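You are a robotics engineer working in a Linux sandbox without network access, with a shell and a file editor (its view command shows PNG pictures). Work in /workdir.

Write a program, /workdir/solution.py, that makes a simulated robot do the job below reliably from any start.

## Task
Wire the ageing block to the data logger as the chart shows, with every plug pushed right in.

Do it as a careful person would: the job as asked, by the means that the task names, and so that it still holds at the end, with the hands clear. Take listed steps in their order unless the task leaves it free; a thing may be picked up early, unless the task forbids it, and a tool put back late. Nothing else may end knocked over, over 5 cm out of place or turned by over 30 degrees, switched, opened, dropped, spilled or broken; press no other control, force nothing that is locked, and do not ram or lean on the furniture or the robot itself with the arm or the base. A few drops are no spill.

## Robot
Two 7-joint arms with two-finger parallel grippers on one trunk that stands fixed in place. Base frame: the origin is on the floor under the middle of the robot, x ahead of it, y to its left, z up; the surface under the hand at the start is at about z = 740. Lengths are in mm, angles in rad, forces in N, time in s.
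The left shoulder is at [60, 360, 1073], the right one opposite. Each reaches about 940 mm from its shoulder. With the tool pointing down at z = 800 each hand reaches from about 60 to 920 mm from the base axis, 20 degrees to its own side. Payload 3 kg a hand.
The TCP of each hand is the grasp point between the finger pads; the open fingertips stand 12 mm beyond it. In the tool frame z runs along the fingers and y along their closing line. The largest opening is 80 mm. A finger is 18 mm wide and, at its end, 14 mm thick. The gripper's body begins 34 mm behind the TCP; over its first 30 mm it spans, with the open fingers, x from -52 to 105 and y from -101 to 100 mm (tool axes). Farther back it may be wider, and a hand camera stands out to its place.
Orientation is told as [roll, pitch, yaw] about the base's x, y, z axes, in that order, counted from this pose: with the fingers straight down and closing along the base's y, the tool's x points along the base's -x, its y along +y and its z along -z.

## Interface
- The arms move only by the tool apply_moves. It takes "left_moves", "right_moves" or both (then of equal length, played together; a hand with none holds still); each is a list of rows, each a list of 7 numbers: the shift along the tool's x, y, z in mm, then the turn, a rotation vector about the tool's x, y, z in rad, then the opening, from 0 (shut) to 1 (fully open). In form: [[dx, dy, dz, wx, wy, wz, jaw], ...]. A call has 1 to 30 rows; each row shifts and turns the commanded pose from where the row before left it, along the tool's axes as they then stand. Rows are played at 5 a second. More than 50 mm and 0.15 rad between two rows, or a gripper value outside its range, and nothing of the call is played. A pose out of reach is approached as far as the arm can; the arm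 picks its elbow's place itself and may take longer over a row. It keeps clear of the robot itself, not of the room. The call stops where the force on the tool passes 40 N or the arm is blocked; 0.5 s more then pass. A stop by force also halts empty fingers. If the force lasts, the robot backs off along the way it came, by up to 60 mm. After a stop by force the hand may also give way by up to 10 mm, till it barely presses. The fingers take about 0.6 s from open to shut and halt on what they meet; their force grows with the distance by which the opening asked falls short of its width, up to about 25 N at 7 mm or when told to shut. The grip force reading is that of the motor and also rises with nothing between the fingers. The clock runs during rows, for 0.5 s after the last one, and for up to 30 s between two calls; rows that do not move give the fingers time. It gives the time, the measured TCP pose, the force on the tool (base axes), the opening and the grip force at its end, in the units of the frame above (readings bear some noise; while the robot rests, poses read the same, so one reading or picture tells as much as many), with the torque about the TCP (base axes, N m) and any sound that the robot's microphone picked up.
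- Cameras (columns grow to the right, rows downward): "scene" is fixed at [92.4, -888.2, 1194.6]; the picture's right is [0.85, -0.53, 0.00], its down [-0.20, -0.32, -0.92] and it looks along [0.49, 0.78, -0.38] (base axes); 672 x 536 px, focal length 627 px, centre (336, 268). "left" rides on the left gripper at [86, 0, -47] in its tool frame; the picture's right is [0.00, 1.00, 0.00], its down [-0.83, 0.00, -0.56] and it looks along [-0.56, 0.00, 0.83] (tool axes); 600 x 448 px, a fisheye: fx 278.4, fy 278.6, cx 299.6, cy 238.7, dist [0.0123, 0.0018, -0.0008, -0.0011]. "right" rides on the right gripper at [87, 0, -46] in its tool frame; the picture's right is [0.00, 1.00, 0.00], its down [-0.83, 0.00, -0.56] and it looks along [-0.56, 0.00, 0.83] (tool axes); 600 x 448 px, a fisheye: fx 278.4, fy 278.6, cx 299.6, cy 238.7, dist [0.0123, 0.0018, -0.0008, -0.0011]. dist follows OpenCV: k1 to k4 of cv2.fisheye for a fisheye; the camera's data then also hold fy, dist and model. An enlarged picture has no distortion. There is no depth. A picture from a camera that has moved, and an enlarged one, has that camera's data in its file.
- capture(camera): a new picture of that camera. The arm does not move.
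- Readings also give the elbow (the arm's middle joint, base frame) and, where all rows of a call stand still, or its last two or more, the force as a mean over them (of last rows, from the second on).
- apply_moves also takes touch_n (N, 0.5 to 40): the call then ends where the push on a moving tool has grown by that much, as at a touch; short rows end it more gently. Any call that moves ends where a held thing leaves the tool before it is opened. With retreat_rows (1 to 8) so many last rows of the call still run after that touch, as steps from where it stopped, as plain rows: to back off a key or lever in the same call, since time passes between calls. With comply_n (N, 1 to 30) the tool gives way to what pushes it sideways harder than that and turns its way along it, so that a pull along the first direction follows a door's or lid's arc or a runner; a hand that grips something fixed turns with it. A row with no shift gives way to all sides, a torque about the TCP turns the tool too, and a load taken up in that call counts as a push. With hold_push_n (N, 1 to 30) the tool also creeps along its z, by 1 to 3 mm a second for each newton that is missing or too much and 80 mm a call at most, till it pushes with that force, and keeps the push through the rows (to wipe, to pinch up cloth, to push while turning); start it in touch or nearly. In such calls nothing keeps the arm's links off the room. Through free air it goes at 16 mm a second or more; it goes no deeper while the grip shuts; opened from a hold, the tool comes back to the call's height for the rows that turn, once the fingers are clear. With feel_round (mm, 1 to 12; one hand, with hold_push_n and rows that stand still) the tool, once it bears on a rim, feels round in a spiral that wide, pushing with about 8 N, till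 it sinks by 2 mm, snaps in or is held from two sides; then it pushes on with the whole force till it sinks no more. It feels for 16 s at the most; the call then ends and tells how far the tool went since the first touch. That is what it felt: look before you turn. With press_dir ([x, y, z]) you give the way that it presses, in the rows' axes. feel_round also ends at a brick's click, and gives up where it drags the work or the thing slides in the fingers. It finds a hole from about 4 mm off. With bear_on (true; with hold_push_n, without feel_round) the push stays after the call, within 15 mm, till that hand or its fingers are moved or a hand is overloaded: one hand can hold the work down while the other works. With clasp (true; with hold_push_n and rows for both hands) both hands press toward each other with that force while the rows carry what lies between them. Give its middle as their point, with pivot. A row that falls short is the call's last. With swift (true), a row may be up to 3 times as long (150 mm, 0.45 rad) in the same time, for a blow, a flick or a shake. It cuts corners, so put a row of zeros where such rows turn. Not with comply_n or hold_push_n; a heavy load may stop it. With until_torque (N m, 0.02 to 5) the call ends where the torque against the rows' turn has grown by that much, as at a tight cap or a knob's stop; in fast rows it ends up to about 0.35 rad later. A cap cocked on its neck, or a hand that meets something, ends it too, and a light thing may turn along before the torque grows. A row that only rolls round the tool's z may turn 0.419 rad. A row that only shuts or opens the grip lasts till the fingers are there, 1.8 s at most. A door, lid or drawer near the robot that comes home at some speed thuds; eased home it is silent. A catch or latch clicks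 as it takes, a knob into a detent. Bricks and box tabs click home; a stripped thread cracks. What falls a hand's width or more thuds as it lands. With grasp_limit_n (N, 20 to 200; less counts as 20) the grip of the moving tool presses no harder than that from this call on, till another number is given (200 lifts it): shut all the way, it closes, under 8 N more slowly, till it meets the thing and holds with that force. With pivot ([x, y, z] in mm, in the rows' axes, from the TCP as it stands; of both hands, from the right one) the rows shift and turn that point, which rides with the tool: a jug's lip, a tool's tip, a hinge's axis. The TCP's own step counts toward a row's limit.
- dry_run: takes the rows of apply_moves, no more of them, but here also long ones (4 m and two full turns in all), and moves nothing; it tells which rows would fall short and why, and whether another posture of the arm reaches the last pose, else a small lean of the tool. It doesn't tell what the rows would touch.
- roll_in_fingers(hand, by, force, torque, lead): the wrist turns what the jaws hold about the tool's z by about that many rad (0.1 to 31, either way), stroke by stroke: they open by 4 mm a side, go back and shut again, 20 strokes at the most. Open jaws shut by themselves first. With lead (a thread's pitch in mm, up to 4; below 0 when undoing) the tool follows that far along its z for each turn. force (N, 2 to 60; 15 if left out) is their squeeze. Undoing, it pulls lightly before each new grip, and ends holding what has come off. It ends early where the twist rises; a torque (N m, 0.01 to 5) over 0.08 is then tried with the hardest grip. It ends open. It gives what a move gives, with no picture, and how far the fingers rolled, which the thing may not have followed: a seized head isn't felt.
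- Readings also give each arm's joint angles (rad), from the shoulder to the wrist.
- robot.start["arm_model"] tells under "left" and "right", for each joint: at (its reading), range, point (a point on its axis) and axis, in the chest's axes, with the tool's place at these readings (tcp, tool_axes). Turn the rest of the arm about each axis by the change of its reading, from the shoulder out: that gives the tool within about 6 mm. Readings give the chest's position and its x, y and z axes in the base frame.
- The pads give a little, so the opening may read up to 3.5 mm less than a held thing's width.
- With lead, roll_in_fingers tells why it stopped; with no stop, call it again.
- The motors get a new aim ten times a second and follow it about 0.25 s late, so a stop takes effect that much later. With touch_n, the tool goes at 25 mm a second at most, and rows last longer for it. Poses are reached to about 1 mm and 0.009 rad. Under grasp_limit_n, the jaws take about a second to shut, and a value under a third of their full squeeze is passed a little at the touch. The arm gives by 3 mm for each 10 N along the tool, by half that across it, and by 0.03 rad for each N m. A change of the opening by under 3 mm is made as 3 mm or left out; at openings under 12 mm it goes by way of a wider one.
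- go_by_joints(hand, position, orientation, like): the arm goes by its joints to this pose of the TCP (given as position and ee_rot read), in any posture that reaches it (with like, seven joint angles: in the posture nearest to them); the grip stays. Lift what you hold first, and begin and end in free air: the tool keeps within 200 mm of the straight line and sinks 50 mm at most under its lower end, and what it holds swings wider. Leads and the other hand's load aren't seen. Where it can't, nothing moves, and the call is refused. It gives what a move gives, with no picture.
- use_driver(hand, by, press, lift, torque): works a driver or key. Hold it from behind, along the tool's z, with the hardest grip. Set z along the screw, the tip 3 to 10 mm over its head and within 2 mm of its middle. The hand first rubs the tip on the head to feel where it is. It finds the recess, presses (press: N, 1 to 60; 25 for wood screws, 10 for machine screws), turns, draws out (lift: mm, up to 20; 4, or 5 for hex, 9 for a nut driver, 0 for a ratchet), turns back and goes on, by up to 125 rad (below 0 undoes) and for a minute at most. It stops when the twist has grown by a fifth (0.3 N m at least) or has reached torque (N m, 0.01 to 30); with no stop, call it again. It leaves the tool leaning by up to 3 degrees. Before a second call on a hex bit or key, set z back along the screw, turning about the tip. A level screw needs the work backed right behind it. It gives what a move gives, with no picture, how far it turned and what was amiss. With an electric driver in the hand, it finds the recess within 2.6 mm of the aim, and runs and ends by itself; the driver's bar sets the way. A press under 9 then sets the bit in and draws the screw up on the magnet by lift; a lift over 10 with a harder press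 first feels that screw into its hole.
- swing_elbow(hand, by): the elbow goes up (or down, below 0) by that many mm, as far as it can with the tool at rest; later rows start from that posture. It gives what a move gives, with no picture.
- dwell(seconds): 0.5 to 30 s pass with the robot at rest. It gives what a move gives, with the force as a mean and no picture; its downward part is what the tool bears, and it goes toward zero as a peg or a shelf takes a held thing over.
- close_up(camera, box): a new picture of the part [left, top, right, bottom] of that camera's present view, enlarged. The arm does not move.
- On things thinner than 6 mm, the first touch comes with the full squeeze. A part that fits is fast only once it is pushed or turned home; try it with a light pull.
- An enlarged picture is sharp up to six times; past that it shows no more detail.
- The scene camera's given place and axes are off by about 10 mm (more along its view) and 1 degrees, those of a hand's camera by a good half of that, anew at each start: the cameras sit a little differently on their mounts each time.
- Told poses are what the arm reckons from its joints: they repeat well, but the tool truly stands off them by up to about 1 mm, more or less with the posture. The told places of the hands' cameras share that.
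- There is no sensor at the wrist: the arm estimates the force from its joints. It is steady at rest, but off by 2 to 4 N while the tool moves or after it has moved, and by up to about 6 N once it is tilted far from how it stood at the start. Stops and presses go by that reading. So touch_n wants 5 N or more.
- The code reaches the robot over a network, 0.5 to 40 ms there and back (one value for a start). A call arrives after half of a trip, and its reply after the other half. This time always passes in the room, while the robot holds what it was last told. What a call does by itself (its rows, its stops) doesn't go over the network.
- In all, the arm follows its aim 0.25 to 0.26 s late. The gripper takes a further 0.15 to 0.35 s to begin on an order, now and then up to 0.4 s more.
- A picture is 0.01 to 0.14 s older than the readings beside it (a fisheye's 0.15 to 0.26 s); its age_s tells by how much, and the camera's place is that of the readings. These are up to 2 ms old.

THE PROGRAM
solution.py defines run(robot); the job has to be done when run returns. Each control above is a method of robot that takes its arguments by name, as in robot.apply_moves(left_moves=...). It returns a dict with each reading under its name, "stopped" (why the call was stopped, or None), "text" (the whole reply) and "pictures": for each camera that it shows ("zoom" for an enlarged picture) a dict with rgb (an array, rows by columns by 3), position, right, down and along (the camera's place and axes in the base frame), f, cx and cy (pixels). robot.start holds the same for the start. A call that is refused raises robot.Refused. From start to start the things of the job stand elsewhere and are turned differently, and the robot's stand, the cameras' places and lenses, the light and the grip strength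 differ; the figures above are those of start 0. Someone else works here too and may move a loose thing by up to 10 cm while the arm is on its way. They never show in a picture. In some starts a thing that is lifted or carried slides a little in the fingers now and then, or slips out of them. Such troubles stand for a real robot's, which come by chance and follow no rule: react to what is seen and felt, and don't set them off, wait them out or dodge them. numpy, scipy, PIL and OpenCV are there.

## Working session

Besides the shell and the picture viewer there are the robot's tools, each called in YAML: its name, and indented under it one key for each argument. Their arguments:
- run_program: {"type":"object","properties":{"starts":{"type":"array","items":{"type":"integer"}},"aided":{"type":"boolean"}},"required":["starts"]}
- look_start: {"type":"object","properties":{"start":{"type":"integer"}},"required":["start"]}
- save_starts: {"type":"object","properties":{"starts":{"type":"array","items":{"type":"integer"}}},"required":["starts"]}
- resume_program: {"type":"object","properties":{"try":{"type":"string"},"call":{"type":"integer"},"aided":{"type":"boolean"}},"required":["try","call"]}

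Start 0 reads:
time_s: 0.0
left_position: [640.8, 114.0, 1125.1]
left_ee_rot: [0.0, 0.0, 0.0]
left_force: [0.0, 0.0, 0.0]
left_ft_torque: [0.0, 0.0, 0.0]
left_gripper_width: 80.1
left_grip_force: 0.1
left_joint angles: [0.316, 0.227, 0.094, 1.635, -0.023, 1.283, 0.414]
left_elbow: [201.1, 306.0, 1363.1]
right_position: [422.9, -316.3, 1022.4]
right_ee_rot: [0.0, -0.002, 0.002]
right_force: [0.0, 0.0, 0.0]
right_ft_torque: [0.0, 0.0, 0.0]
right_gripper_width: 80.1
right_grip_force: 0.1
right_joint angles: [0.042, -0.51, 0.077, 2.709, 0.047, 0.939, 0.082]
right_elbow: [-22.0, -356.8, 1388.9]
chest position: [0.1, 0.0, 1073.1]
chest axes: [[1.0, -0.0002, 0.0], [0.0002, 1.0, 0.0], [0.0, 0.0, 1.0]]
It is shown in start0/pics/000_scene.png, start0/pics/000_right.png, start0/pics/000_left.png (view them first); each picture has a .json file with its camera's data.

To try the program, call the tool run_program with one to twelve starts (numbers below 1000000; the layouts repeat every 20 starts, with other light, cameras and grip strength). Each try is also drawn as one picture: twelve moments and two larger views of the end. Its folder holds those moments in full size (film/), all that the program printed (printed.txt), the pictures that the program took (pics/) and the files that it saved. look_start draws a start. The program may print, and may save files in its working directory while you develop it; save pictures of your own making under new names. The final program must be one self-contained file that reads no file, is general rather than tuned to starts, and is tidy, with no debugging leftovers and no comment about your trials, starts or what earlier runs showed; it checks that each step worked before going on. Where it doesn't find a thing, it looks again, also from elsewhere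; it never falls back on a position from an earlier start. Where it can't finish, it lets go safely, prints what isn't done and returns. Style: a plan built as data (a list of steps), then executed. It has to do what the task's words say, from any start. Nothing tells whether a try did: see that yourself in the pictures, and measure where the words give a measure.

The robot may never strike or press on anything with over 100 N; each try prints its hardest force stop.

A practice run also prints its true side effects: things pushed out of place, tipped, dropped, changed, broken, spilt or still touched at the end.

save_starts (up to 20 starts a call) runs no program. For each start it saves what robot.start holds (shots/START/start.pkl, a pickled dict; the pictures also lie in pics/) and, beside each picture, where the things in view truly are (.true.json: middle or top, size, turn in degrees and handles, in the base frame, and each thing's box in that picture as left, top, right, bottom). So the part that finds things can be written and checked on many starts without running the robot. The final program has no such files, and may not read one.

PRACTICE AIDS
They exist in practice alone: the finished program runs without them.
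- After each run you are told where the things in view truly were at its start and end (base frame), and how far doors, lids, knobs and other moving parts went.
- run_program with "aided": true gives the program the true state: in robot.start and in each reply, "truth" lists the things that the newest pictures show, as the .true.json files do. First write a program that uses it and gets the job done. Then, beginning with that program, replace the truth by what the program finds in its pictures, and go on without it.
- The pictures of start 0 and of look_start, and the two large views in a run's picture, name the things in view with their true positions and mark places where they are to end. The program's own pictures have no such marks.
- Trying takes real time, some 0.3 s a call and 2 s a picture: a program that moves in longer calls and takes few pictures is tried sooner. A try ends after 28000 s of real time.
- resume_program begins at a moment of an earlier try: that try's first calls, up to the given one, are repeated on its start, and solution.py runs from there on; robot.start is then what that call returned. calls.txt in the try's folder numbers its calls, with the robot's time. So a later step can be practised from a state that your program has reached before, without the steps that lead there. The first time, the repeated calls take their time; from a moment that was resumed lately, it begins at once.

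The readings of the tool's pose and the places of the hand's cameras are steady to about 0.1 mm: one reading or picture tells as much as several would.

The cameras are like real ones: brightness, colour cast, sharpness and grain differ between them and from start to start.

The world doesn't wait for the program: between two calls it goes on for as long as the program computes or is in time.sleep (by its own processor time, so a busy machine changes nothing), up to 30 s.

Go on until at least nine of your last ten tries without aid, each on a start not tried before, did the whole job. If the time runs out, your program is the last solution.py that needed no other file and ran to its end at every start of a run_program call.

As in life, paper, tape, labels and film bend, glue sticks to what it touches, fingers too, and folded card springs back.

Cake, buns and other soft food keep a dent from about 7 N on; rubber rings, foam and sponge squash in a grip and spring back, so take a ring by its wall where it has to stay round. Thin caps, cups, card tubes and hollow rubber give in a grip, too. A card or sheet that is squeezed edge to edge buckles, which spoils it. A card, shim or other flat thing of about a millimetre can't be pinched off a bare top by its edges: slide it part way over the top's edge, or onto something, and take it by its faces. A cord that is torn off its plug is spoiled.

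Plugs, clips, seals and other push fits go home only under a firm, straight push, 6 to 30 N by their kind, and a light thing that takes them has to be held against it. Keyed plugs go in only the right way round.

```bash
cd /workdir; ls -laR . | head -50; cat start0/pics/*.json; nproc; free -g; python3 -c "import sys, cv2, numpy, scipy; print(sys.version, cv2.__version__, numpy.__version__, scipy.__version__)"
```

```text
.:
total 16
drwxr-xr-x  4 agent agent 4096 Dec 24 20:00 .
drwxr-xr-x 22 root  root  4096 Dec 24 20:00 ..
drwxr-xr-x  2 agent agent 4096 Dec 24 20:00 pics
drwxr-xr-x  3 agent agent 4096 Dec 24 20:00 start0

./pics:
total 8
drwxr-xr-x 2 agent agent 4096 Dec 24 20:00 .
drwxr-xr-x 4 agent agent 4096 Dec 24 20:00 ..

./start0:
total 12
drwxr-xr-x 3 agent agent 4096 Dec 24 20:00 .
drwxr-xr-x 4 agent agent 4096 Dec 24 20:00 ..
drwxr-xr-x 2 agent agent 4096 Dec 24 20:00 pics

./start0/pics:
total 1308
drwxr-xr-x 2 agent agent   4096 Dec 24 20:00 .
drwxr-xr-x 3 agent agent   4096 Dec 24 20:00 ..
-rw-r--r-- 1 agent agent    270 Jan  1  1970 000_left.json
-rw-r--r-- 1 agent agent 379102 Jan  1  1970 000_left.png
-rw-r--r-- 1 agent agent    271 Jan  1  1970 000_right.json
-rw-r--r-- 1 agent agent 375819 Jan  1  1970 000_right.png
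-rw-r--r-- 1 agent agent    196 Jan  1  1970 000_scene.json
-rw-r--r-- 1 agent agent 560359 Jan  1  1970 000_scene.png
{"position": [555.3, 114.5, 1173.9], "right": [-0.0001, 1.0, 0.001], "down": [0.8265, -0.0004, 0.5628], "along": [0.5628, 0.0009, -0.8265], "f": 278.4, "cx": 299.6, "cy": 238.7, "fy": 278.6, "dist": [0.0123, 0.0018, -0.0008, -0.0011], "model": "fisheye", "age_s": 0.162}{"position": [335.8, -316.7, 1068.8], "right": [-0.0015, 1.0, 0.0013], "down": [0.8256, 0.0006, 0.5642], "along": [0.5642, 0.0019, -0.8256], "f": 278.4, "cx": 299.6, "cy": 238.7, "fy": 278.6, "dist": [0.0123, 0.0018, -0.0008, -0.0011], "model": "fisheye", "age_s": 0.207}{"position": [92.4, -888.2, 1194.6], "right": [0.8459, -0.5334, 0.0], "down": [-0.2038, -0.3233, -0.9241], "along": [0.4929, 0.7817, -0.3821], "f": 627.1, "cx": 336.0, "cy": 268.0, "age_s": 0.114}2
               total        used        free      shared  buff/cache   available
Mem:               3           0           3           0           0           3
Swap:              0           0           0
3.13.15 (main, Aug  5 2026, 12:25:43) [GCC 15.3.0] 4.12.0 2.3.5 1.16.1
```

View /workdir/start0/pics/000_scene.png

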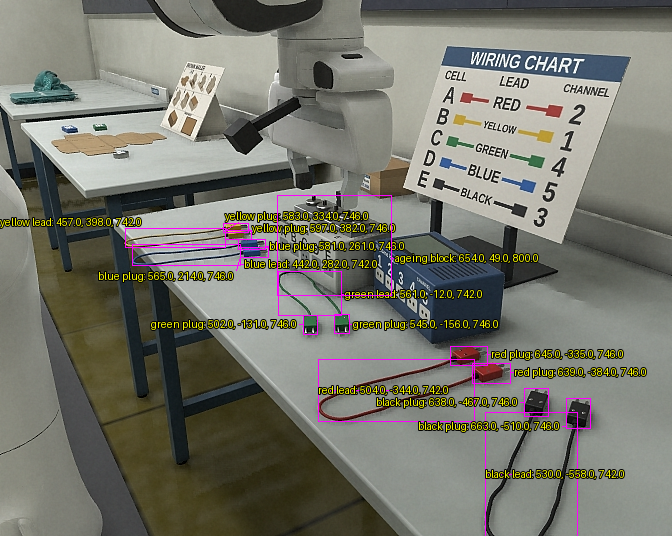

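View /workdir/start0/pics/000_right.png

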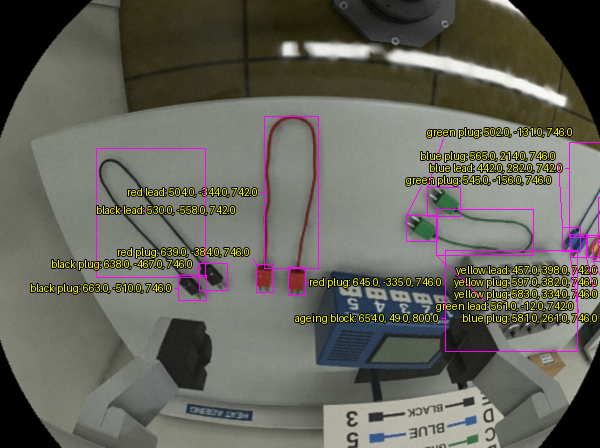

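View /workdir/start0/pics/000_left.png

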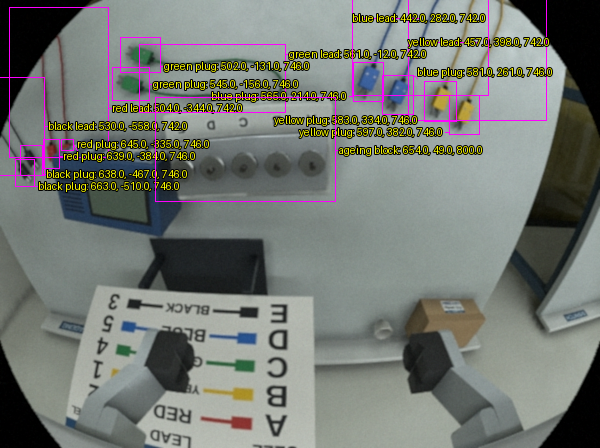

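save_starts:
  starts: [0,1,2,3,4,5,6,7,8,9,10,11,12,13,14,15,16,17,18,19]

```text
shots/0: start.pkl, pics/000_scene.true.json, pics/000_right.true.json, pics/000_left.true.json
shots/1: start.pkl, pics/000_scene.true.json, pics/000_right.true.json, pics/000_left.true.json
shots/2: start.pkl, pics/000_scene.true.json, pics/000_right.true.json, pics/000_left.true.json
shots/3: start.pkl, pics/000_scene.true.json, pics/000_right.true.json, pics/000_left.true.json
shots/4: start.pkl, pics/000_scene.true.json, pics/000_right.true.json, pics/000_left.true.json
shots/5: start.pkl, pics/000_scene.true.json, pics/000_right.true.json, pics/000_left.true.json
shots/6: start.pkl, pics/000_scene.true.json, pics/000_right.true.json, pics/000_left.true.json
shots/7: start.pkl, pics/000_scene.true.json, pics/000_right.true.json, pics/000_left.true.json
shots/8: start.pkl, pics/000_scene.true.json, pics/000_right.true.json, pics/000_left.true.json
shots/9: start.pkl, pics/000_scene.true.json, pics/000_right.true.json, pics/000_left.true.json
shots/10: start.pkl, pics/000_scene.true.json, pics/000_right.true.json, pics/000_left.true.json
shots/11: start.pkl, pics/000_scene.true.json, pics/000_right.true.json, pics/000_left.true.json
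shots/12: start.pkl, pics/000_scene.true.json, pics/000_right.true.json, pics/000_left.true.json
shots/13: start.pkl, pics/000_scene.true.json, pics/000_right.true.json, pics/000_left.true.json
shots/14: start.pkl, pics/000_scene.true.json, pics/000_right.true.json, pics/000_left.true.json
shots/15: start.pkl, pics/000_scene.true.json, pics/000_right.true.json, pics/000_left.true.json
shots/16: start.pkl, pics/000_scene.true.json, pics/000_right.true.json, pics/000_left.true.json
shots/17: start.pkl, pics/000_scene.true.json, pics/000_right.true.json, pics/000_left.true.json
shots/18: start.pkl, pics/000_scene.true.json, pics/000_right.true.json, pics/000_left.true.json
shots/19: start.pkl, pics/000_scene.true.json, pics/000_right.true.json, pics/000_left.true.json
```

```bash
cd /workdir; ls -R shots/0; cat shots/0/pics/000_scene.true.json; echo; python3 -c "
import pickle
s=pickle.load(open('shots/0/start.pkl','rb'))
for k,v in s.items():
    if k=='pictures':
        for c,p in v.items(): print(c,{a:(b if a!='rgb' else b.shape) for a,b in p.items()})
    else: print(k,repr(v))
"
```

```text
shots/0:
pics
start.pkl

shots/0/pics:
000_left.json
000_left.png
000_left.true.json
000_right.json
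000_right.png
000_right.true.json
000_scene.json
000_scene.png
000_scene.true.json
{"time_s": 0.0, "things": [{"name": "red lead", "centre": [504.0, -344.0, 742.0], "corners": [[619.0, -332.0, 746.0], [412.0, -317.0, 742.0], [409.0, -355.0, 742.0], [613.0, -381.0, 746.0]], "top_z": 746.0, "box": [318, 359, 474, 421]}, {"name": "red plug", "centre": [645.0, -335.0, 746.0], "size": [22.0, 13.0, 56.0], "yaw": -97.0, "tilt": 90, "foot_top_z": [740.0, 753.0], "box": [450, 346, 487, 365]}, {"name": "red plug", "centre": [639.0, -384.0, 746.0], "size": [22.0, 13.0, 56.0], "yaw": -97.0, "tilt": 90, "foot_top_z": [740.0, 753.0], "box": [472, 363, 510, 383]}, {"name": "yellow lead", "centre": [457.0, 398.0, 742.0], "corners": [[572.0, 389.0, 746.0], [371.0, 441.0, 742.0], [364.0, 405.0, 742.0], [558.0, 342.0, 746.0]], "top_z": 746.0, "box": [125, 228, 225, 247]}, {"name": "yellow plug", "centre": [597.0, 382.0, 746.0], "size": [22.0, 13.0, 56.0], "yaw": -107.0, "tilt": 90, "foot_top_z": [740.0, 753.0], "box": [223, 223, 248, 232]}, {"name": "yellow plug", "centre": [583.0, 334.0, 746.0], "size": [22.0, 13.0, 56.0], "yaw": -107.0, "tilt": 90, "foot_top_z": [740.0, 753.0], "box": [225, 230, 251, 239]}, {"name": "green lead", "centre": [561.0, -12.0, 742.0], "corners": [[596.0, 77.0, 742.0], [562.0, 85.0, 742.0], [514.0, -109.0, 746.0], [558.0, -133.0, 746.0]], "top_z": 746.0, "box": [278, 271, 341, 315]}, {"name": "green plug", "centre": [545.0, -156.0, 746.0], "size": [22.0, 13.0, 56.0], "yaw": 151.0, "tilt": 90, "foot_top_z": [740.0, 753.0], "box": [334, 314, 349, 333]}, {"name": "green plug", "centre": [502.0, -131.0, 746.0], "size": [22.0, 13.0, 56.0], "yaw": 151.0, "tilt": 90, "foot_top_z": [740.0, 753.0], "box": [303, 315, 317, 334]}, {"name": "blue lead", "centre": [442.0, 282.0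, 742.0], "corners": [[557.0, 269.0, 746.0], [361.0, 331.0, 742.0], [346.0, 297.0, 741.0], [541.0, 222.0, 746.0]], "top_z": 746.0, "box": [132, 244, 240, 265]}, {"name": "blue plug", "centre": [581.0, 261.0, 746.0], "size": [22.0, 13.0, 56.0], "yaw": -109.0, "tilt": 90, "foot_top_z": [740.0, 753.0], "box": [238, 239, 265, 249]}, {"name": "blue plug", "centre": [565.0, 214.0, 746.0], "size": [22.0, 13.0, 56.0], "yaw": -109.0, "tilt": 90, "foot_top_z": [740.0, 753.0], "box": [240, 247, 268, 257]}, {"name": "black lead", "centre": [530.0, -558.0, 742.0], "corners": [[640.0, -523.0, 746.0], [615.0, -480.0, 746.0], [437.0, -590.0, 742.0], [457.0, -619.0, 742.0]], "top_z": 746.0, "box": [485, 412, 577, 536]}, {"name": "black plug", "centre": [638.0, -467.0, 746.0], "size": [22.0, 13.0, 56.0], "yaw": -60.0, "tilt": 90, "foot_top_z": [740.0, 753.0], "box": [524, 388, 548, 416]}, {"name": "black plug", "centre": [663.0, -510.0, 746.0], "size": [22.0, 13.0, 56.0], "yaw": -60.0, "tilt": 90, "foot_top_z": [740.0, 753.0], "box": [566, 398, 590, 428]}, {"name": "ageing block", "centre": [654.0, 49.0, 800.0], "size": [210.0, 120.0, 120.0], "yaw": -89.0, "tilt": 0, "foot_top_z": [740.0, 860.0], "box": [277, 195, 391, 295]}]}
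stopped None
text 'time_s: 0.0\nleft_position: [640.8, 114.0, 1125.1]\nleft_ee_rot: [0.0, 0.0, 0.0]\nleft_force: [0.0, 0.0, 0.0]\nleft_ft_torque: [0.0, 0.0, 0.0]\nleft_gripper_width: 80.1\nleft_grip_force: 0.1\nleft_joint angles: [0.316, 0.227, 0.094, 1.635, -0.023, 1.283, 0.414]\nleft_elbow: [201.1, 306.0, 1363.1]\nright_position: [422.9, -316.3, 1022.4]\nright_ee_rot: [0.0, -0.002, 0.002]\nright_force: [0.0, 0.0, 0.0]\nright_ft_torque: [0.0, 0.0, 0.0]\nright_gripper_width: 80.1\nright_grip_force: 0.1\nright_joint angles: [0.042, -0.51, 0.077, 2.709, 0.047, 0.939, 0.082]\nright_elbow: [-22.0, -356.8, 1388.9]\nchest position: [0.1, 0.0, 1073.1]\nchest axes: [[1.0, -0.0002, 0.0], [0.0002, 1.0, 0.0], [0.0, 0.0, 1.0]]'
time_s 0.0
left_position [640.8, 114.0, 1125.1]
left_ee_rot [0.0, 0.0, 0.0]
left_force [0.0, 0.0, 0.0]
left_ft_torque [0.0, 0.0, 0.0]
left_gripper_width 80.1
left_grip_force 0.1
left_joint angles [0.316, 0.227, 0.094, 1.635, -0.023, 1.283, 0.414]
left_elbow [201.1, 306.0, 1363.1]
right_position [422.9, -316.3, 1022.4]
right_ee_rot [0.0, -0.002, 0.002]
right_force [0.0, 0.0, 0.0]
right_ft_torque [0.0, 0.0, 0.0]
right_gripper_width 80.1
right_grip_force 0.1
right_joint angles [0.042, -0.51, 0.077, 2.709, 0.047, 0.939, 0.082]
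right_elbow [-22.0, -356.8, 1388.9]
chest position [0.1, 0.0, 1073.1]
chest axes [[1.0, -0.0002, 0.0], [0.0002, 1.0, 0.0], [0.0, 0.0, 1.0]]
scene {'position': array([  92.4, -888.2, 1194.6]), 'right': array([ 0.8459, -0.5334,  0.    ]), 'down': array([-0.2038, -0.3233, -0.9241]), 'along': array([ 0.4929,  0.7817, -0.3821]), 'f': 627.1, 'cx': 336.0, 'cy': 268.0, 'age_s': 0.114, 'rgb': (536, 672, 3)}
right {'position': array([ 335.8, -316.7, 1068.8]), 'right': array([-0.0015,  1.    ,  0.0013]), 'down': array([8.256e-01, 6.000e-04, 5.642e-01]), 'along': array([ 0.5642,  0.0019, -0.8256]), 'f': 278.4, 'cx': 299.6, 'cy': 238.7, 'fy': 278.6, 'dist': array([ 0.0123,  0.0018, -0.0008, -0.0011]), 'model': 'fisheye', 'age_s': 0.207, 'rgb': (448, 600, 3)}
left {'position': array([ 555.3,  114.5, 1173.9]), 'right': array([-1.e-04,  1.e+00,  1.e-03]), 'down': array([ 8.265e-01, -4.000e-04,  5.628e-01]), 'along': array([ 0.5628,  0.0009, -0.8265]), 'f': 278.4, 'cx': 299.6, 'cy': 238.7, 'fy': 278.6, 'dist': array([ 0.0123,  0.0018, -0.0008, -0.0011]), 'model': 'fisheye', 'age_s': 0.162, 'rgb': (448, 600, 3)}
arm_model {'left': {'at': [0.31608, 0.22602, 0.0946, 1.63485, -0.02199, 1.28194, 0.41417], 'range': [[-2.86234, 2.86234], [-1.72788, 1.72788], [-2.86234, 2.86234], [0.10472, 3.03687], [-2.86234, 2.86234], [-0.57596, 3.12414], [-3.64774, 2.07694]], 'point': [[60.0, 360.0, 0.0], [60.0, 360.0, 0.0], [127.3, 338.0, 308.0], [201.0, 305.7, 289.6], [560.1, 149.7, 259.2], [560.1, 149.7, 259.2], [640.7, 114.2, 152.1]], 'axis': [[0.0, 0.0, -1.0], [0.3108, 0.9505, 0.0], [-0.213, 0.0697, -0.9746], [0.3969, 0.9176, -0.0212], [-0.8774, 0.386, 0.285], [0.4027, 0.9153, 0.0], [0.0002, -0.0001, 1.0]], 'slides': [False, False, False, False, False, False, False], 'tcp': [640.6, 114.3, 52.1], 'tool_axes':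 [[-1.0, 0.0003, 0.0002], [0.0003, 1.0, 0.0001], [-0.0002, 0.0001, -1.0]]}, 'right': {'at': [0.04241, -0.50894, 0.07767, 2.7091, 0.04712, 0.93916, 0.08133], 'range': [[-2.86234, 2.86234], [-1.72788, 1.72788], [-2.86234, 2.86234], [0.10472, 3.03687], [-2.86234, 2.86234], [-0.57596, 3.12414], [-3.64774, 2.07694]], 'point': [[60.0, -360.0, 0.0], [60.0, -360.0, 0.0], [-93.9, -366.5, 275.9], [-22.4, -357.1, 316.0], [334.9, -323.6, 156.4], [334.9, -323.6, 156.4], [422.8, -316.3, 49.5]], 'axis': [[0.0, 0.0, 1.0], [-0.0424, 0.9991, 0.0], [-0.4869, -0.0207, 0.8732], [-0.1099, 0.9932, -0.0378], [0.8052, 0.0667, -0.5892], [-0.0824, 0.9966, 0.0003], [0.0015, 0.0004, -1.0]], 'slides': [False, False, False, False, False, False, False], 'tcp': [422.9, -316.3, -50.5], 'tool_axes': [[-1.0, -0.0011, -0.0015], [-0.0012, 1.0, 0.0004], [0.0015, 0.0004, -1.0]]}}
```

```bash
cd /workdir; mkdir -p v; python3 -c "
import pickle,numpy as np
from PIL import Image
for g in range(5):
    ims=[]
    for i in range(4*g,4*g+4):
        s=pickle.load(open(f'shots/{i}/start.pkl','rb'))
        ims.append(s['pictures']['scene']['rgb'])
    Image.fromarray(np.vstack([np.hstack(ims[:2]),np.hstack(ims[2:])])).save(f'v/sc{g}.png')
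"; pip list 2>/dev/null; fc-list | head
```

```text
bash: fc-list: command not found
```

View /workdir/v/sc0.png

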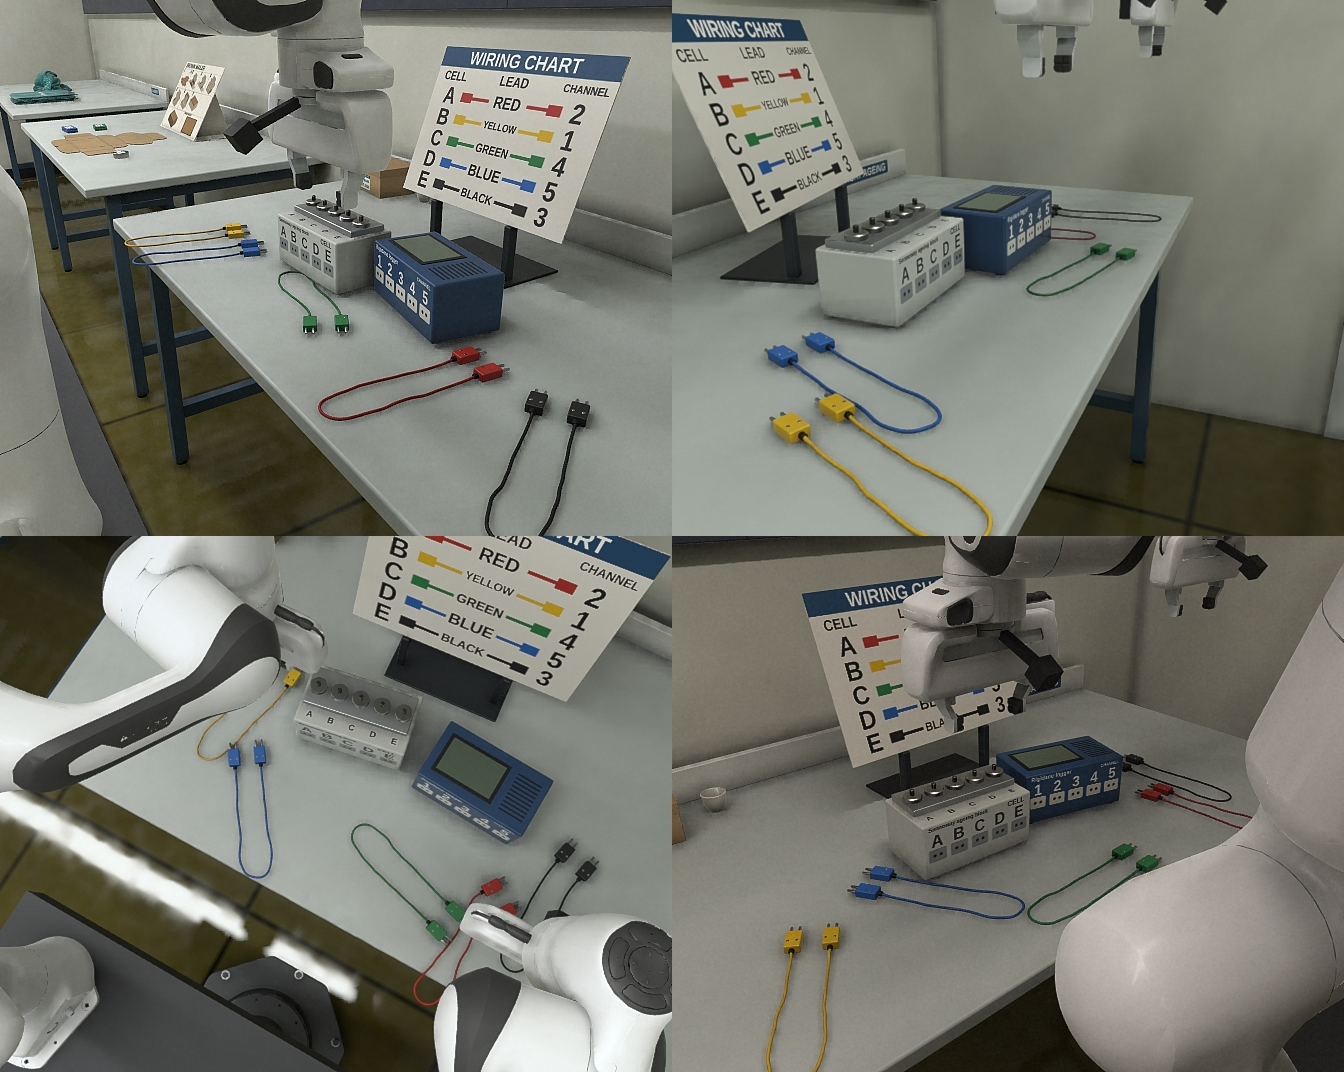

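View /workdir/v/sc1.png

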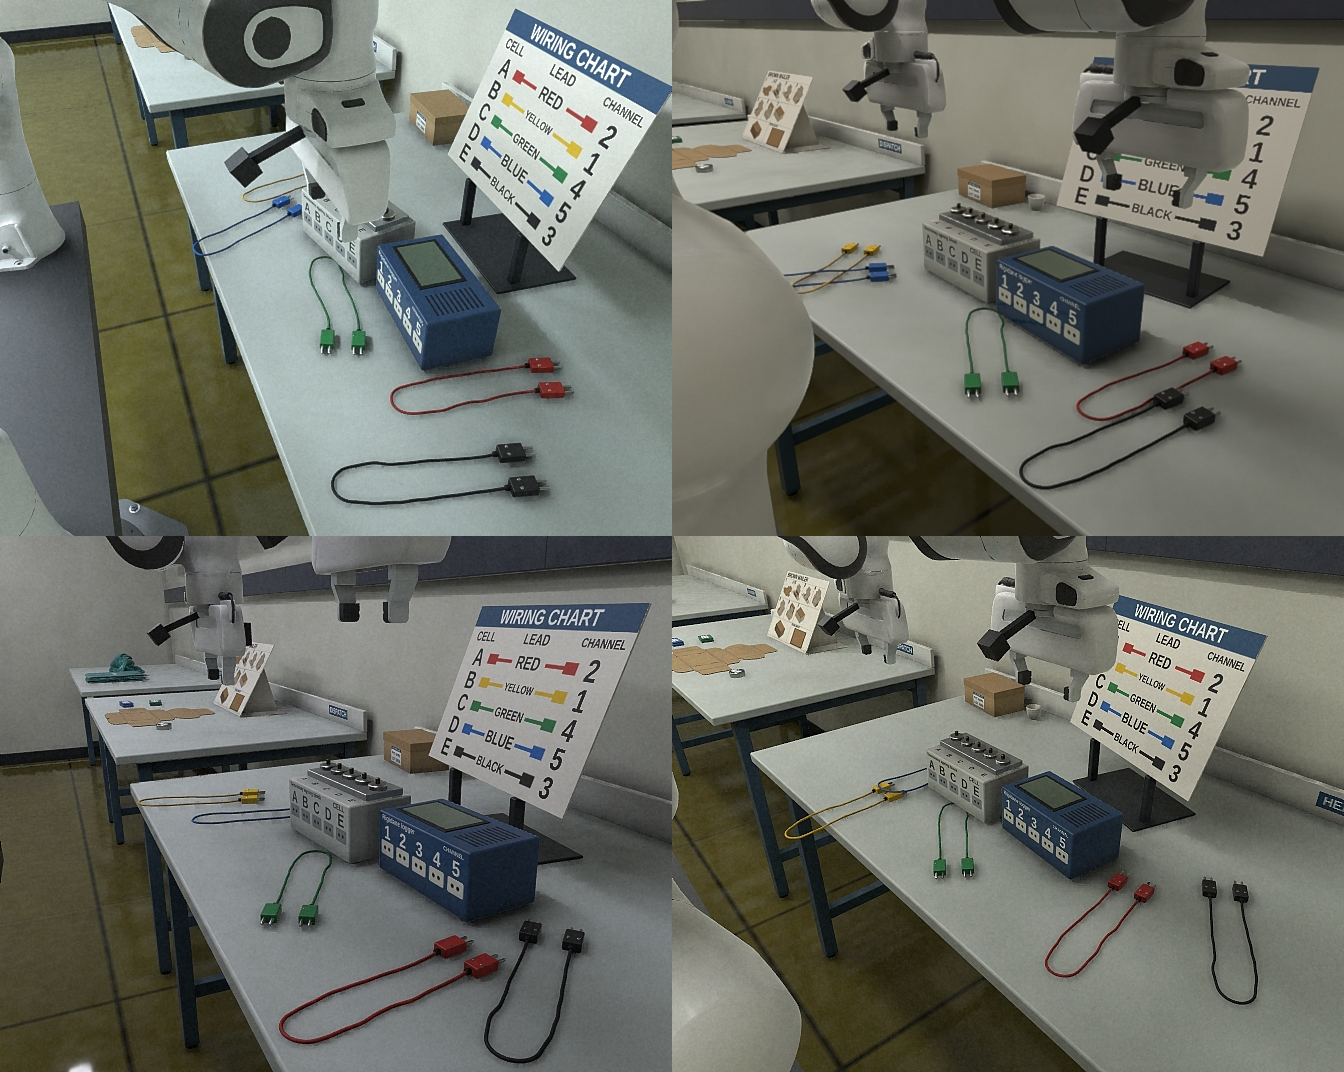

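```bash
cd /workdir; python3 -c "
import pickle,json,numpy as np
for i in range(20):
    s=pickle.load(open(f'shots/{i}/start.pkl','rb'))
    th={}
    for c in ['scene','left','right']:
        for t in json.load(open(f'shots/{i}/pics/000_{c}.true.json'))['things']:
            th[(t['name'],tuple(t['centre']))]=t
    print(i,'L',s['left_position'],'R',s['right_position'],s['chest position'],s['pictures']['scene']['position'])
    print('   ',' | '.join(f\"{t['name'].replace(' plug','')} {int(t['centre'][0])},{int(t['centre'][1])},{int(t['centre'][2])} y{t.get('yaw')}\" for k,t in sorted(th.items()) if 'lead' not in t['name']))
"
```

```text
0 L [640.8, 114.0, 1125.1] R [422.9, -316.3, 1022.4] [0.1, 0.0, 1073.1] [  92.4 -888.2 1194.6]
    ageing block 654,49,800 y-89.0 | black 638,-467,746 y-60.0 | black 663,-510,746 y-60.0 | blue 565,214,746 y-109.0 | blue 581,261,746 y-109.0 | green 502,-131,746 y151.0 | green 545,-156,746 y151.0 | red 639,-384,746 y-97.0 | red 645,-335,746 y-97.0 | yellow 583,334,746 y-107.0 | yellow 597,382,746 y-107.0
1 L [541.9, 167.2, 1076.2] R [520.4, -291.8, 1082.5] [0.1, -0.1, 1073.0] [ 321.7  825.9 1101.5]
    black 754,-466,746 y-81.0 | black 762,-515,746 y-81.0 | blue 815,228,746 y-112.0 | blue 834,275,746 y-111.0 | data logger 746,-190,790 y-93.0 | green 534,-256,746 y165.0 | green 583,-269,746 y165.0 | red 854,-314,746 y-88.0 | red 856,-364,746 y-88.0 | yellow 706,347,746 y-112.0 | yellow 725,394,746 y-112.0
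2 L [643.9, 220.5, 1122.0] R [456.4, -273.2, 1079.6] [-0.0, 0.0, 1072.8] [ 370.   -44.9 1827.7]
    ageing block 737,106,800 y-81.0 | black 692,-402,746 y-105.0 | black 704,-354,746 y-105.0 | blue 569,287,746 y-55.0 | blue 598,246,746 y-55.0 | green 458,-209,746 y162.0 | green 506,-224,746 y162.0 | red 552,-303,746 y-125.0 | red 581,-262,746 y-125.0 | yellow 769,267,746 y-94.0 | yellow 772,317,746 y-94.0
3 L [476.3, 219.2, 1068.4] R [528.3, -255.1, 1125.1] [-0.0, 0.0, 1073.1] [ -65.7  674.7 1325.6]
    ageing block 690,104,800 y-94.0 | black 720,-356,746 y-84.0 | black 726,-406,746 y-87.0 | blue 674,298,746 y-56.0 | blue 702,256,746 y-57.0 | green 441,-92,746 y-178.0 | green 491,-90,746 y-178.0 | red 594,-292,746 y-77.0 | red 595,-332,746 y-84.0 | yellow 612,388,746 y-122.0 | yellow 639,430,746 y-122.0
4 L [564.6, 185.2, 1049.5] R [470.3, -251.4, 1074.7] [-0.0, 0.0, 1073.2] [ 278.9 -799.7 1424.2]
    ageing block 657,105,800 y-80.0 | black 650,-461,746 y-106.0 | black 663,-413,746 y-106.0 | blue 576,318,746 y-67.0 | blue 595,272,746 y-67.0 | green 510,-125,746 y155.0 | green 555,-146,746 y155.0 | red 781,-343,746 y-110.0 | red 798,-296,746 y-110.0 | yellow 731,442,746 y-78.0 | yellow 742,393,746 y-78.0
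5 L [609.6, 248.3, 1021.7] R [577.7, -287.3, 1024.9] [0.2, 0.0, 1073.1] [  36.1 -664.4 1188.4]
    ageing block 693,152,800 y-93.0 | black 619,-371,746 y-99.0 | black 627,-321,746 y-99.0 | blue 552,271,746 y-121.0 | blue 573,312,747 y-119.0 | green 452,-133,746 y144.0 | green 492,-163,746 y144.0 | red 755,-324,746 y-98.0 | red 762,-275,746 y-98.0 | yellow 583,452,746 y-55.0 | yellow 613,411,746 y-55.0
6 L [543.1, 236.3, 1029.4] R [566.2, -253.9, 1129.0] [-0.1, 0.0, 1072.9] [ 282.8 -791.2 1132. ]
    ageing block 729,148,800 y-84.0 | black 789,-256,746 y-51.0 | black 821,-295,746 y-51.0 | blue 733,297,746 y-104.0 | blue 745,345,746 y-104.0 | green 512,-75,746 y149.0 | green 555,-100,746 y149.0 | red 682,-245,746 y-82.0 | red 689,-295,746 y-82.0 | yellow 646,445,746 y-110.0 | yellow 662,493,746 y-110.0
7 L [609.2, 309.1, 1051.6] R [598.7, -183.7, 1109.9] [-0.0, 0.0, 1073.0] [  70.6 -705.4 1332.4]
    ageing block 729,155,800 y-91.0 | black 828,-361,746 y-55.0 | black 857,-402,746 y-55.0 | blue 797,357,746 y-80.0 | blue 806,307,746 y-80.0 | green 510,-17,746 y144.0 | green 551,-46,746 y145.0 | red 726,-249,746 y-79.0 | red 735,-298,746 y-79.0 | yellow 590,322,746 y-88.0 | yellow 591,272,746 y-88.0
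8 L [610.2, 327.9, 1110.5] R [598.4, -209.0, 1069.2] [0.0, -0.0, 1073.0] [ 361.4 -659.3 1433.4]
    black 676,-369,746 y-120.0 | black 698,-328,747 y-119.0 | blue 672,260,746 y-95.0 | blue 679,204,747 y-82.0 | data logger 787,-101,790 y-88.0 | green 557,16,746 y-179.0 | green 606,6,746 y-177.0 | red 775,-297,746 y-87.0 | red 778,-246,746 y-91.0 | yellow 745,414,746 y-96.0 | yellow 750,463,746 y-96.0
9 L [516.3, 139.7, 1040.8] R [560.4, -211.7, 1129.3] [0.2, -0.1, 1073.0] [ 336.2 -836.  1277.7]
    ageing block 751,95,800 y-84.0 | black 595,-425,746 y-92.0 | black 597,-375,746 y-92.0 | blue 591,317,746 y-75.0 | blue 604,268,746 y-75.0 | green 568,-111,746 y-178.0 | green 618,-110,746 y-178.0 | red 799,-373,746 y-96.0 | red 804,-323,746 y-96.0 | yellow 692,426,746 y-74.0 | yellow 705,378,746 y-75.0
10 L [686.7, 126.2, 1083.2] R [456.2, -308.2, 1091.7] [-0.2, 0.1, 1073.0] [ 236.8  -17.7 1829.8]
    ageing block 640,47,800 y-94.0 | black 490,-490,746 y-96.0 | black 495,-440,746 y-96.0 | blue 558,225,746 y-96.0 | blue 568,276,746 y-93.0 | green 429,-107,746 y-155.0 | green 474,-86,746 y-155.0 | red 560,-343,746 y-71.0 | red 577,-390,746 y-71.0 | yellow 503,371,746 y-58.0 | yellow 529,328,747 y-58.0
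11 L [486.0, 169.2, 1073.9] R [483.0, -275.5, 1062.2] [0.0, -0.0, 1073.1] [ 173.   590.1 1388.7]
    ageing block 770,96,800 y-92.0 | black 833,-424,746 y-56.0 | black 860,-465,746 y-56.0 | blue 761,315,746 y-84.0 | blue 766,264,746 y-83.0 | green 620,-151,746 y-172.0 | green 670,-144,746 y-172.0 | red 664,-251,746 y-78.0 | red 675,-300,746 y-78.0 | yellow 886,255,746 y-104.0 | yellow 906,301,746 y-102.0
12 L [643.2, 152.0, 1095.6] R [527.9, -366.6, 1042.4] [0.1, -0.0, 1072.8] [  38.3  763.5 1156.1]
    black 742,-426,746 y-90.0 | black 742,-376,746 y-90.0 | blue 499,215,746 y-89.0 | blue 500,165,746 y-89.0 | green 419,-190,746 y-170.0 | green 468,-181,746 y-170.0 | red 521,-302,746 y-60.0 | red 546,-345,746 y-60.0 | wiring chart 831,30,936 y-91.0 | yellow 722,298,746 y-96.0 | yellow 727,348,746 y-96.0
13 L [668.3, 182.3, 1122.1] R [417.5, -317.3, 1128.8] [-0.1, 0.0, 1073.1] [ 199.9  702.5 1071.5]
    ageing block 780,-11,800 y-92.0 | black 622,-522,746 y-107.0 | black 637,-474,746 y-107.0 | blue 823,184,746 y-81.0 | blue 830,135,746 y-81.0 | green 506,-242,746 y167.0 | green 555,-254,746 y167.0 | red 620,-355,746 y-100.0 | red 629,-305,746 y-100.0 | yellow 652,295,746 y-79.0 | yellow 662,246,746 y-79.0
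14 L [616.1, 177.4, 1043.8] R [566.1, -297.2, 1054.0] [0.1, 0.1, 1073.1] [  67.5  790.8 1163.3]
    ageing block 633,47,800 y-98.0 | black 548,-449,746 y-75.0 | black 560,-498,746 y-76.0 | blue 449,168,746 y-58.0 | blue 475,126,746 y-59.0 | green 430,-240,746 y177.0 | green 480,-243,746 y177.0 | red 488,-355,746 y-116.0 | red 510,-310,746 y-116.0 | yellow 704,328,746 y-100.0 | yellow 712,377,746 y-100.0
15 L [643.2, 133.2, 1087.0] R [506.4, -374.4, 1102.2] [-0.1, 0.0, 1072.9] [ 188.5 -856.3 1232.8]
    ageing block 762,47,800 y-77.0 | black 814,-390,746 y-53.0 | black 844,-430,746 y-53.0 | blue 582,194,746 y-59.0 | blue 609,152,746 y-59.0 | green 489,-222,746 y-149.0 | green 532,-197,746 y-149.0 | red 593,-324,746 y-77.0 | red 604,-372,746 y-77.0 | yellow 782,306,746 y-67.0 | yellow 801,260,746 y-67.0
16 L [590.6, 237.1, 1065.9] R [626.7, -262.8, 1122.4] [-0.0, 0.1, 1072.9] [ 121.3 -657.4 1464.4]
    ageing block 602,143,800 y-85.0 | black 546,-407,746 y-113.0 | black 566,-361,746 y-113.0 | blue 702,359,746 y-83.0 | blue 708,310,746 y-83.0 | green 381,41,746 y175.0 | green 431,37,746 y175.0 | red 467,-200,746 y-81.0 | red 475,-249,746 y-81.0 | yellow 645,408,746 y-99.0 | yellow 653,458,746 y-99.0
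17 L [499.7, 223.4, 1088.5] R [557.0, -221.3, 1085.5] [-0.1, -0.0, 1072.8] [ 267.6  941.9 1210.3]
    black 731,-385,746 y-113.0 | black 751,-339,746 y-113.0 | blue 699,416,746 y-69.0 | blue 717,370,746 y-69.0 | data logger 752,-28,790 y-98.0 | green 561,54,746 y163.0 | green 609,39,746 y163.0 | red 710,-238,746 y-98.0 | red 717,-188,746 y-98.0 | yellow 891,527,746 y-71.0 | yellow 908,480,746 y-71.0
18 L [592.9, 249.3, 1029.6] R [570.4, -362.1, 1091.7] [-0.1, 0.1, 1073.0] [  22.1 -734.9 1309.4]
    ageing block 553,91,800 y-87.0 | black 665,-300,746 y-69.0 | black 683,-347,746 y-69.0 | blue 532,279,746 y-88.0 | blue 534,229,746 y-88.0 | green 409,-142,746 y-177.0 | green 459,-139,746 y-177.0 | red 451,-335,746 y-111.0 | red 469,-289,746 y-111.0 | yellow 655,324,746 y-67.0 | yellow 674,278,746 y-67.0
19 L [540.2, 111.3, 1041.2] R [573.2, -320.3, 1045.1] [0.1, -0.1, 1073.0] [ 129.1 -851.3 1183.8]
    ageing block 677,44,800 y-97.0 | black 681,-400,746 y-100.0 | black 690,-351,746 y-100.0 | blue 597,219,746 y-93.0 | blue 599,269,746 y-93.0 | green 415,-282,746 y-173.0 | green 464,-275,746 y-173.0 | red 550,-410,746 y-105.0 | red 563,-361,746 y-105.0 | yellow 481,310,746 y-120.0 | yellow 505,353,746 y-120.0
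```

View /workdir/v/sc.png

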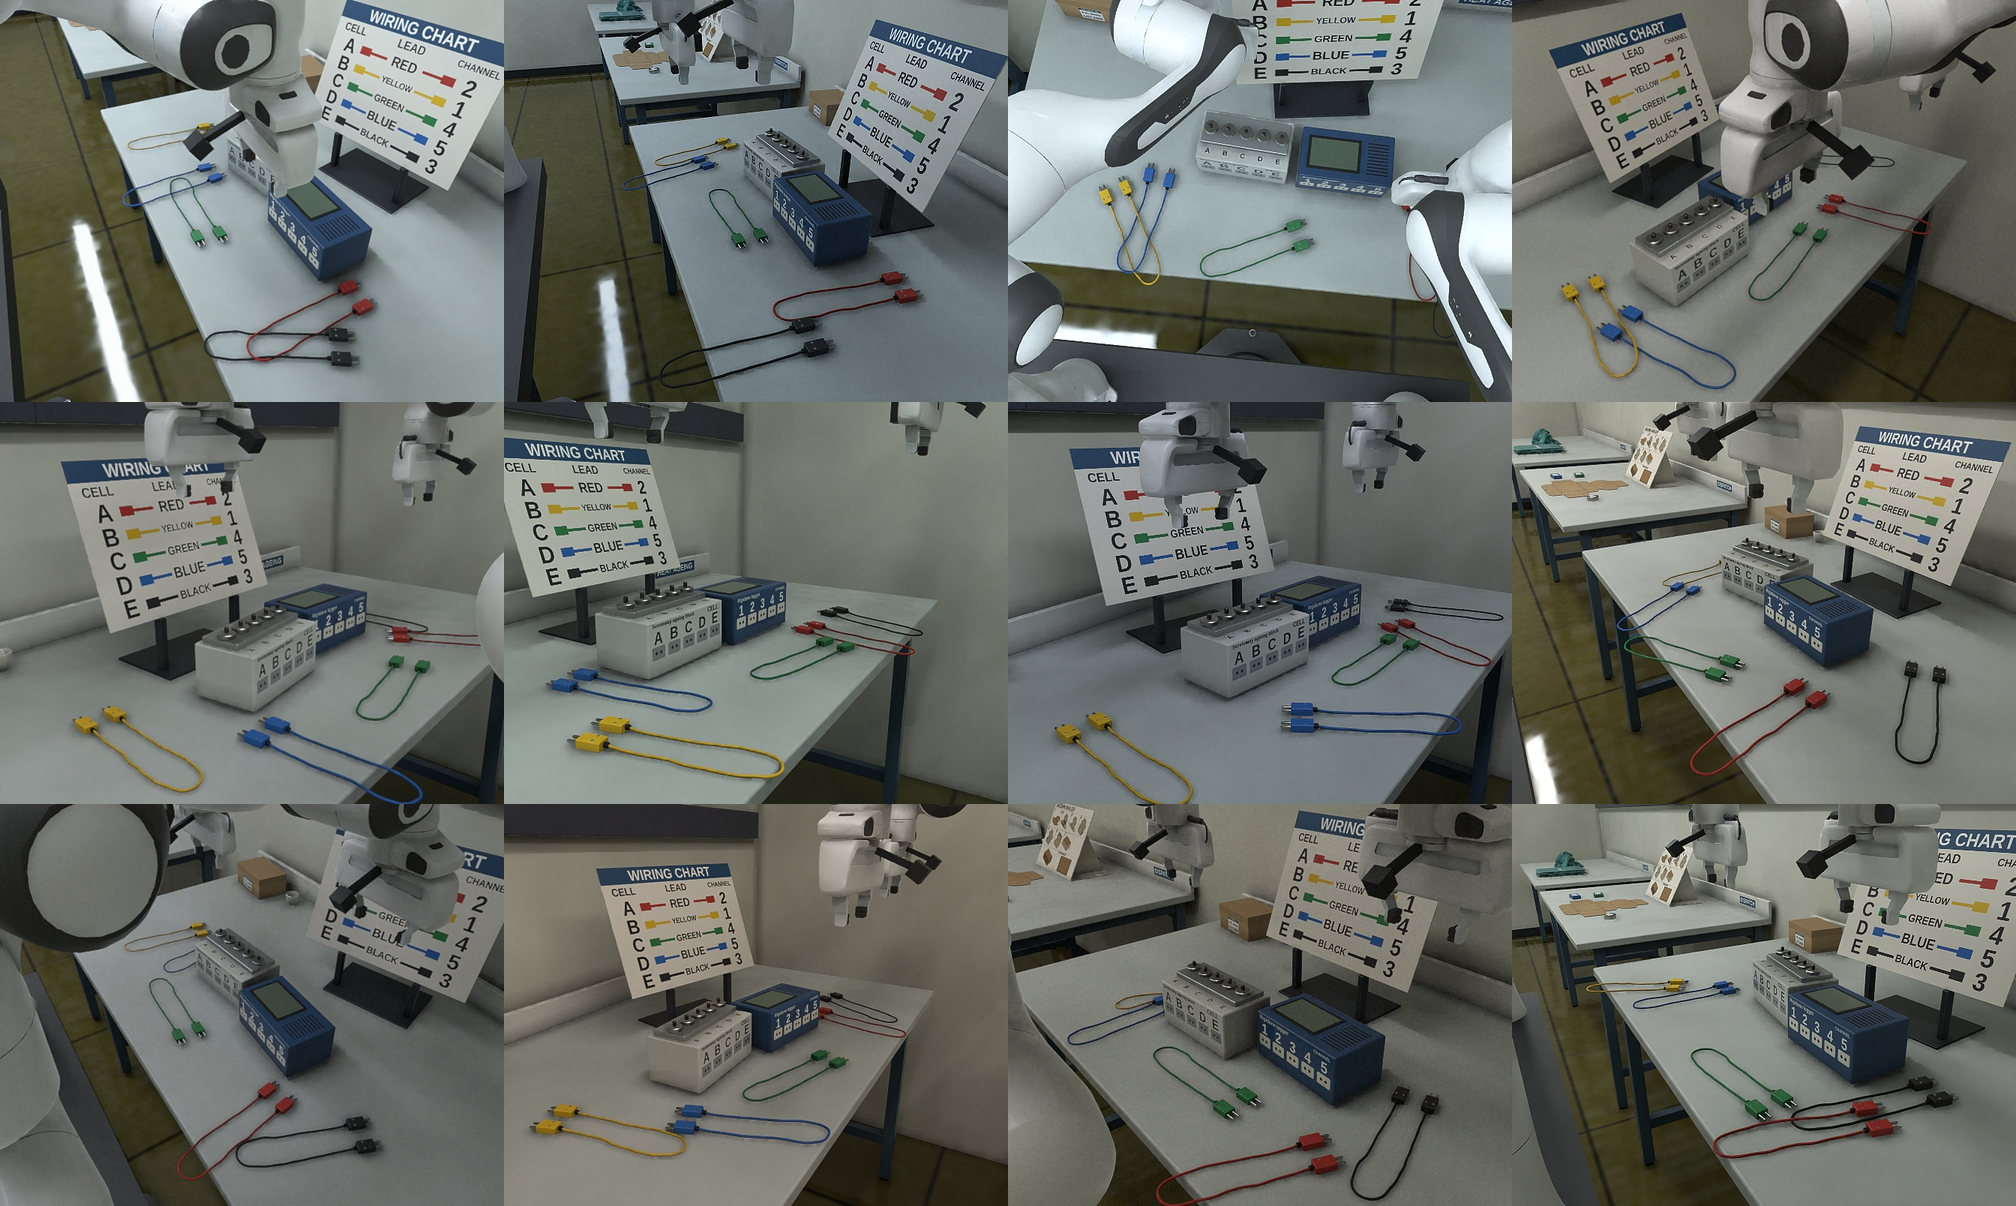

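```bash
cd /workdir; cat > devlib.py <<'E'
import numpy as np, pickle, cv2
from scipy.spatial.transform import Rotation as Rot
R0=np.diag([-1.,1.,-1.])
def ori(yaw=0,lean=0,roll=0):
    return Rot.from_euler('xyz',[roll,-lean,yaw],degrees=True).as_matrix()@R0
class Dev:
    def __init__(s,robot):
        s.r=robot; s.last=robot.start; s.jaw={'left':1.0,'right':1.0}; s.n=0
        for h in s.jaw: s.jaw[h]=1.0 if s.last[h+'_gripper_width']>70 else 0.0
    def pose(s,h):
        return np.array(s.last[h+'_position'],float), Rot.from_euler('xyz',s.last[h+'_ee_rot']).as_matrix()@R0
    def rows(s,h,p,R,jaw=None,step=45,n=None):
        p0,Ra=s.pose(h); p=np.array(p,float)
        rv=Rot.from_matrix(Ra.T@R).as_rotvec()
        n=n or max(1,int(np.ceil(max(np.linalg.norm(p-p0)/step,np.linalg.norm(rv)/0.14))))
        if jaw is not None: s.jaw[h]=jaw
        out=[];Rc=Ra
        for i in range(n):
            out.append([*map(float,Rc.T@(p-p0)/n),*map(float,rv/n),s.jaw[h]])
            Rc=Rc@Rot.from_rotvec(rv/n).as_matrix()
        return out
    def go(s,h,p,R,jaw=None,step=45,n=None,**k):
        rows=s.rows(h,p,R,jaw,step,n)
        for i in range(0,len(rows),30):
            s.last=s.r.apply_moves(**{h+'_moves':rows[i:i+30]},**k)
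            if s.last['stopped']: break
        print('go',h,np.round(p,1),'->',s.last[h+'_position'],s.last[h+'_ee_rot'],'F',s.last[h+'_force'],'w',s.last[h+'_gripper_width'],s.last['stopped'],'t',s.last['time_s'])
        return s.last
    def snap(s,cam,name,box=None):
        o=s.r.capture(camera=cam) if box is None else s.r.close_up(camera=cam,box=box)
        pic=o['pictures'][cam if box is None else 'zoom']
        pic=dict(pic); pic['read']={k:v for k,v in s.last.items() if k not in('pictures','text')}
        pickle.dump(pic,open(name+'.pkl','wb'))
        cv2.imwrite(name+'.png',pic['rgb'][...,::-1])
        return o
E
cat > solution.py <<'E'
import sys; sys.path.insert(0,'/workdir')
from devlib import *
def run(robot):
    d=Dev(robot)
    print(robot.start.get('truth'))
    o=d.go('right',[640,-360,830],ori(0,0))
    print(o['text']); print(o.keys(), o['pictures'].keys())
    d.snap('right','a1')
    o=d.snap('right','a2',[200,120,400,270]); print(o['text'], {k:v for k,v in o['pictures']['zoom'].items() if k!='rgb'})
    d.snap('scene','a3',[380,200,600,400])
    d.go('right',[500,-300,900],ori(0,0))
    d.go('right',[520,-180,820],ori(0,20))
    d.snap('right','a4')
    d.snap('right','a5',[150,180,450,400])
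    d.snap('scene','a6',[260,120,520,360])
    d.go('right',[520,40,820],ori(0,20))
    d.snap('right','a7')
    d.snap('right','a8',[150,180,450,400])
    d.go('right',[470,-100,900],ori(0,40))
    d.snap('right','a9')
    d.snap('left','a10')
E
```

```text
(no output)
```

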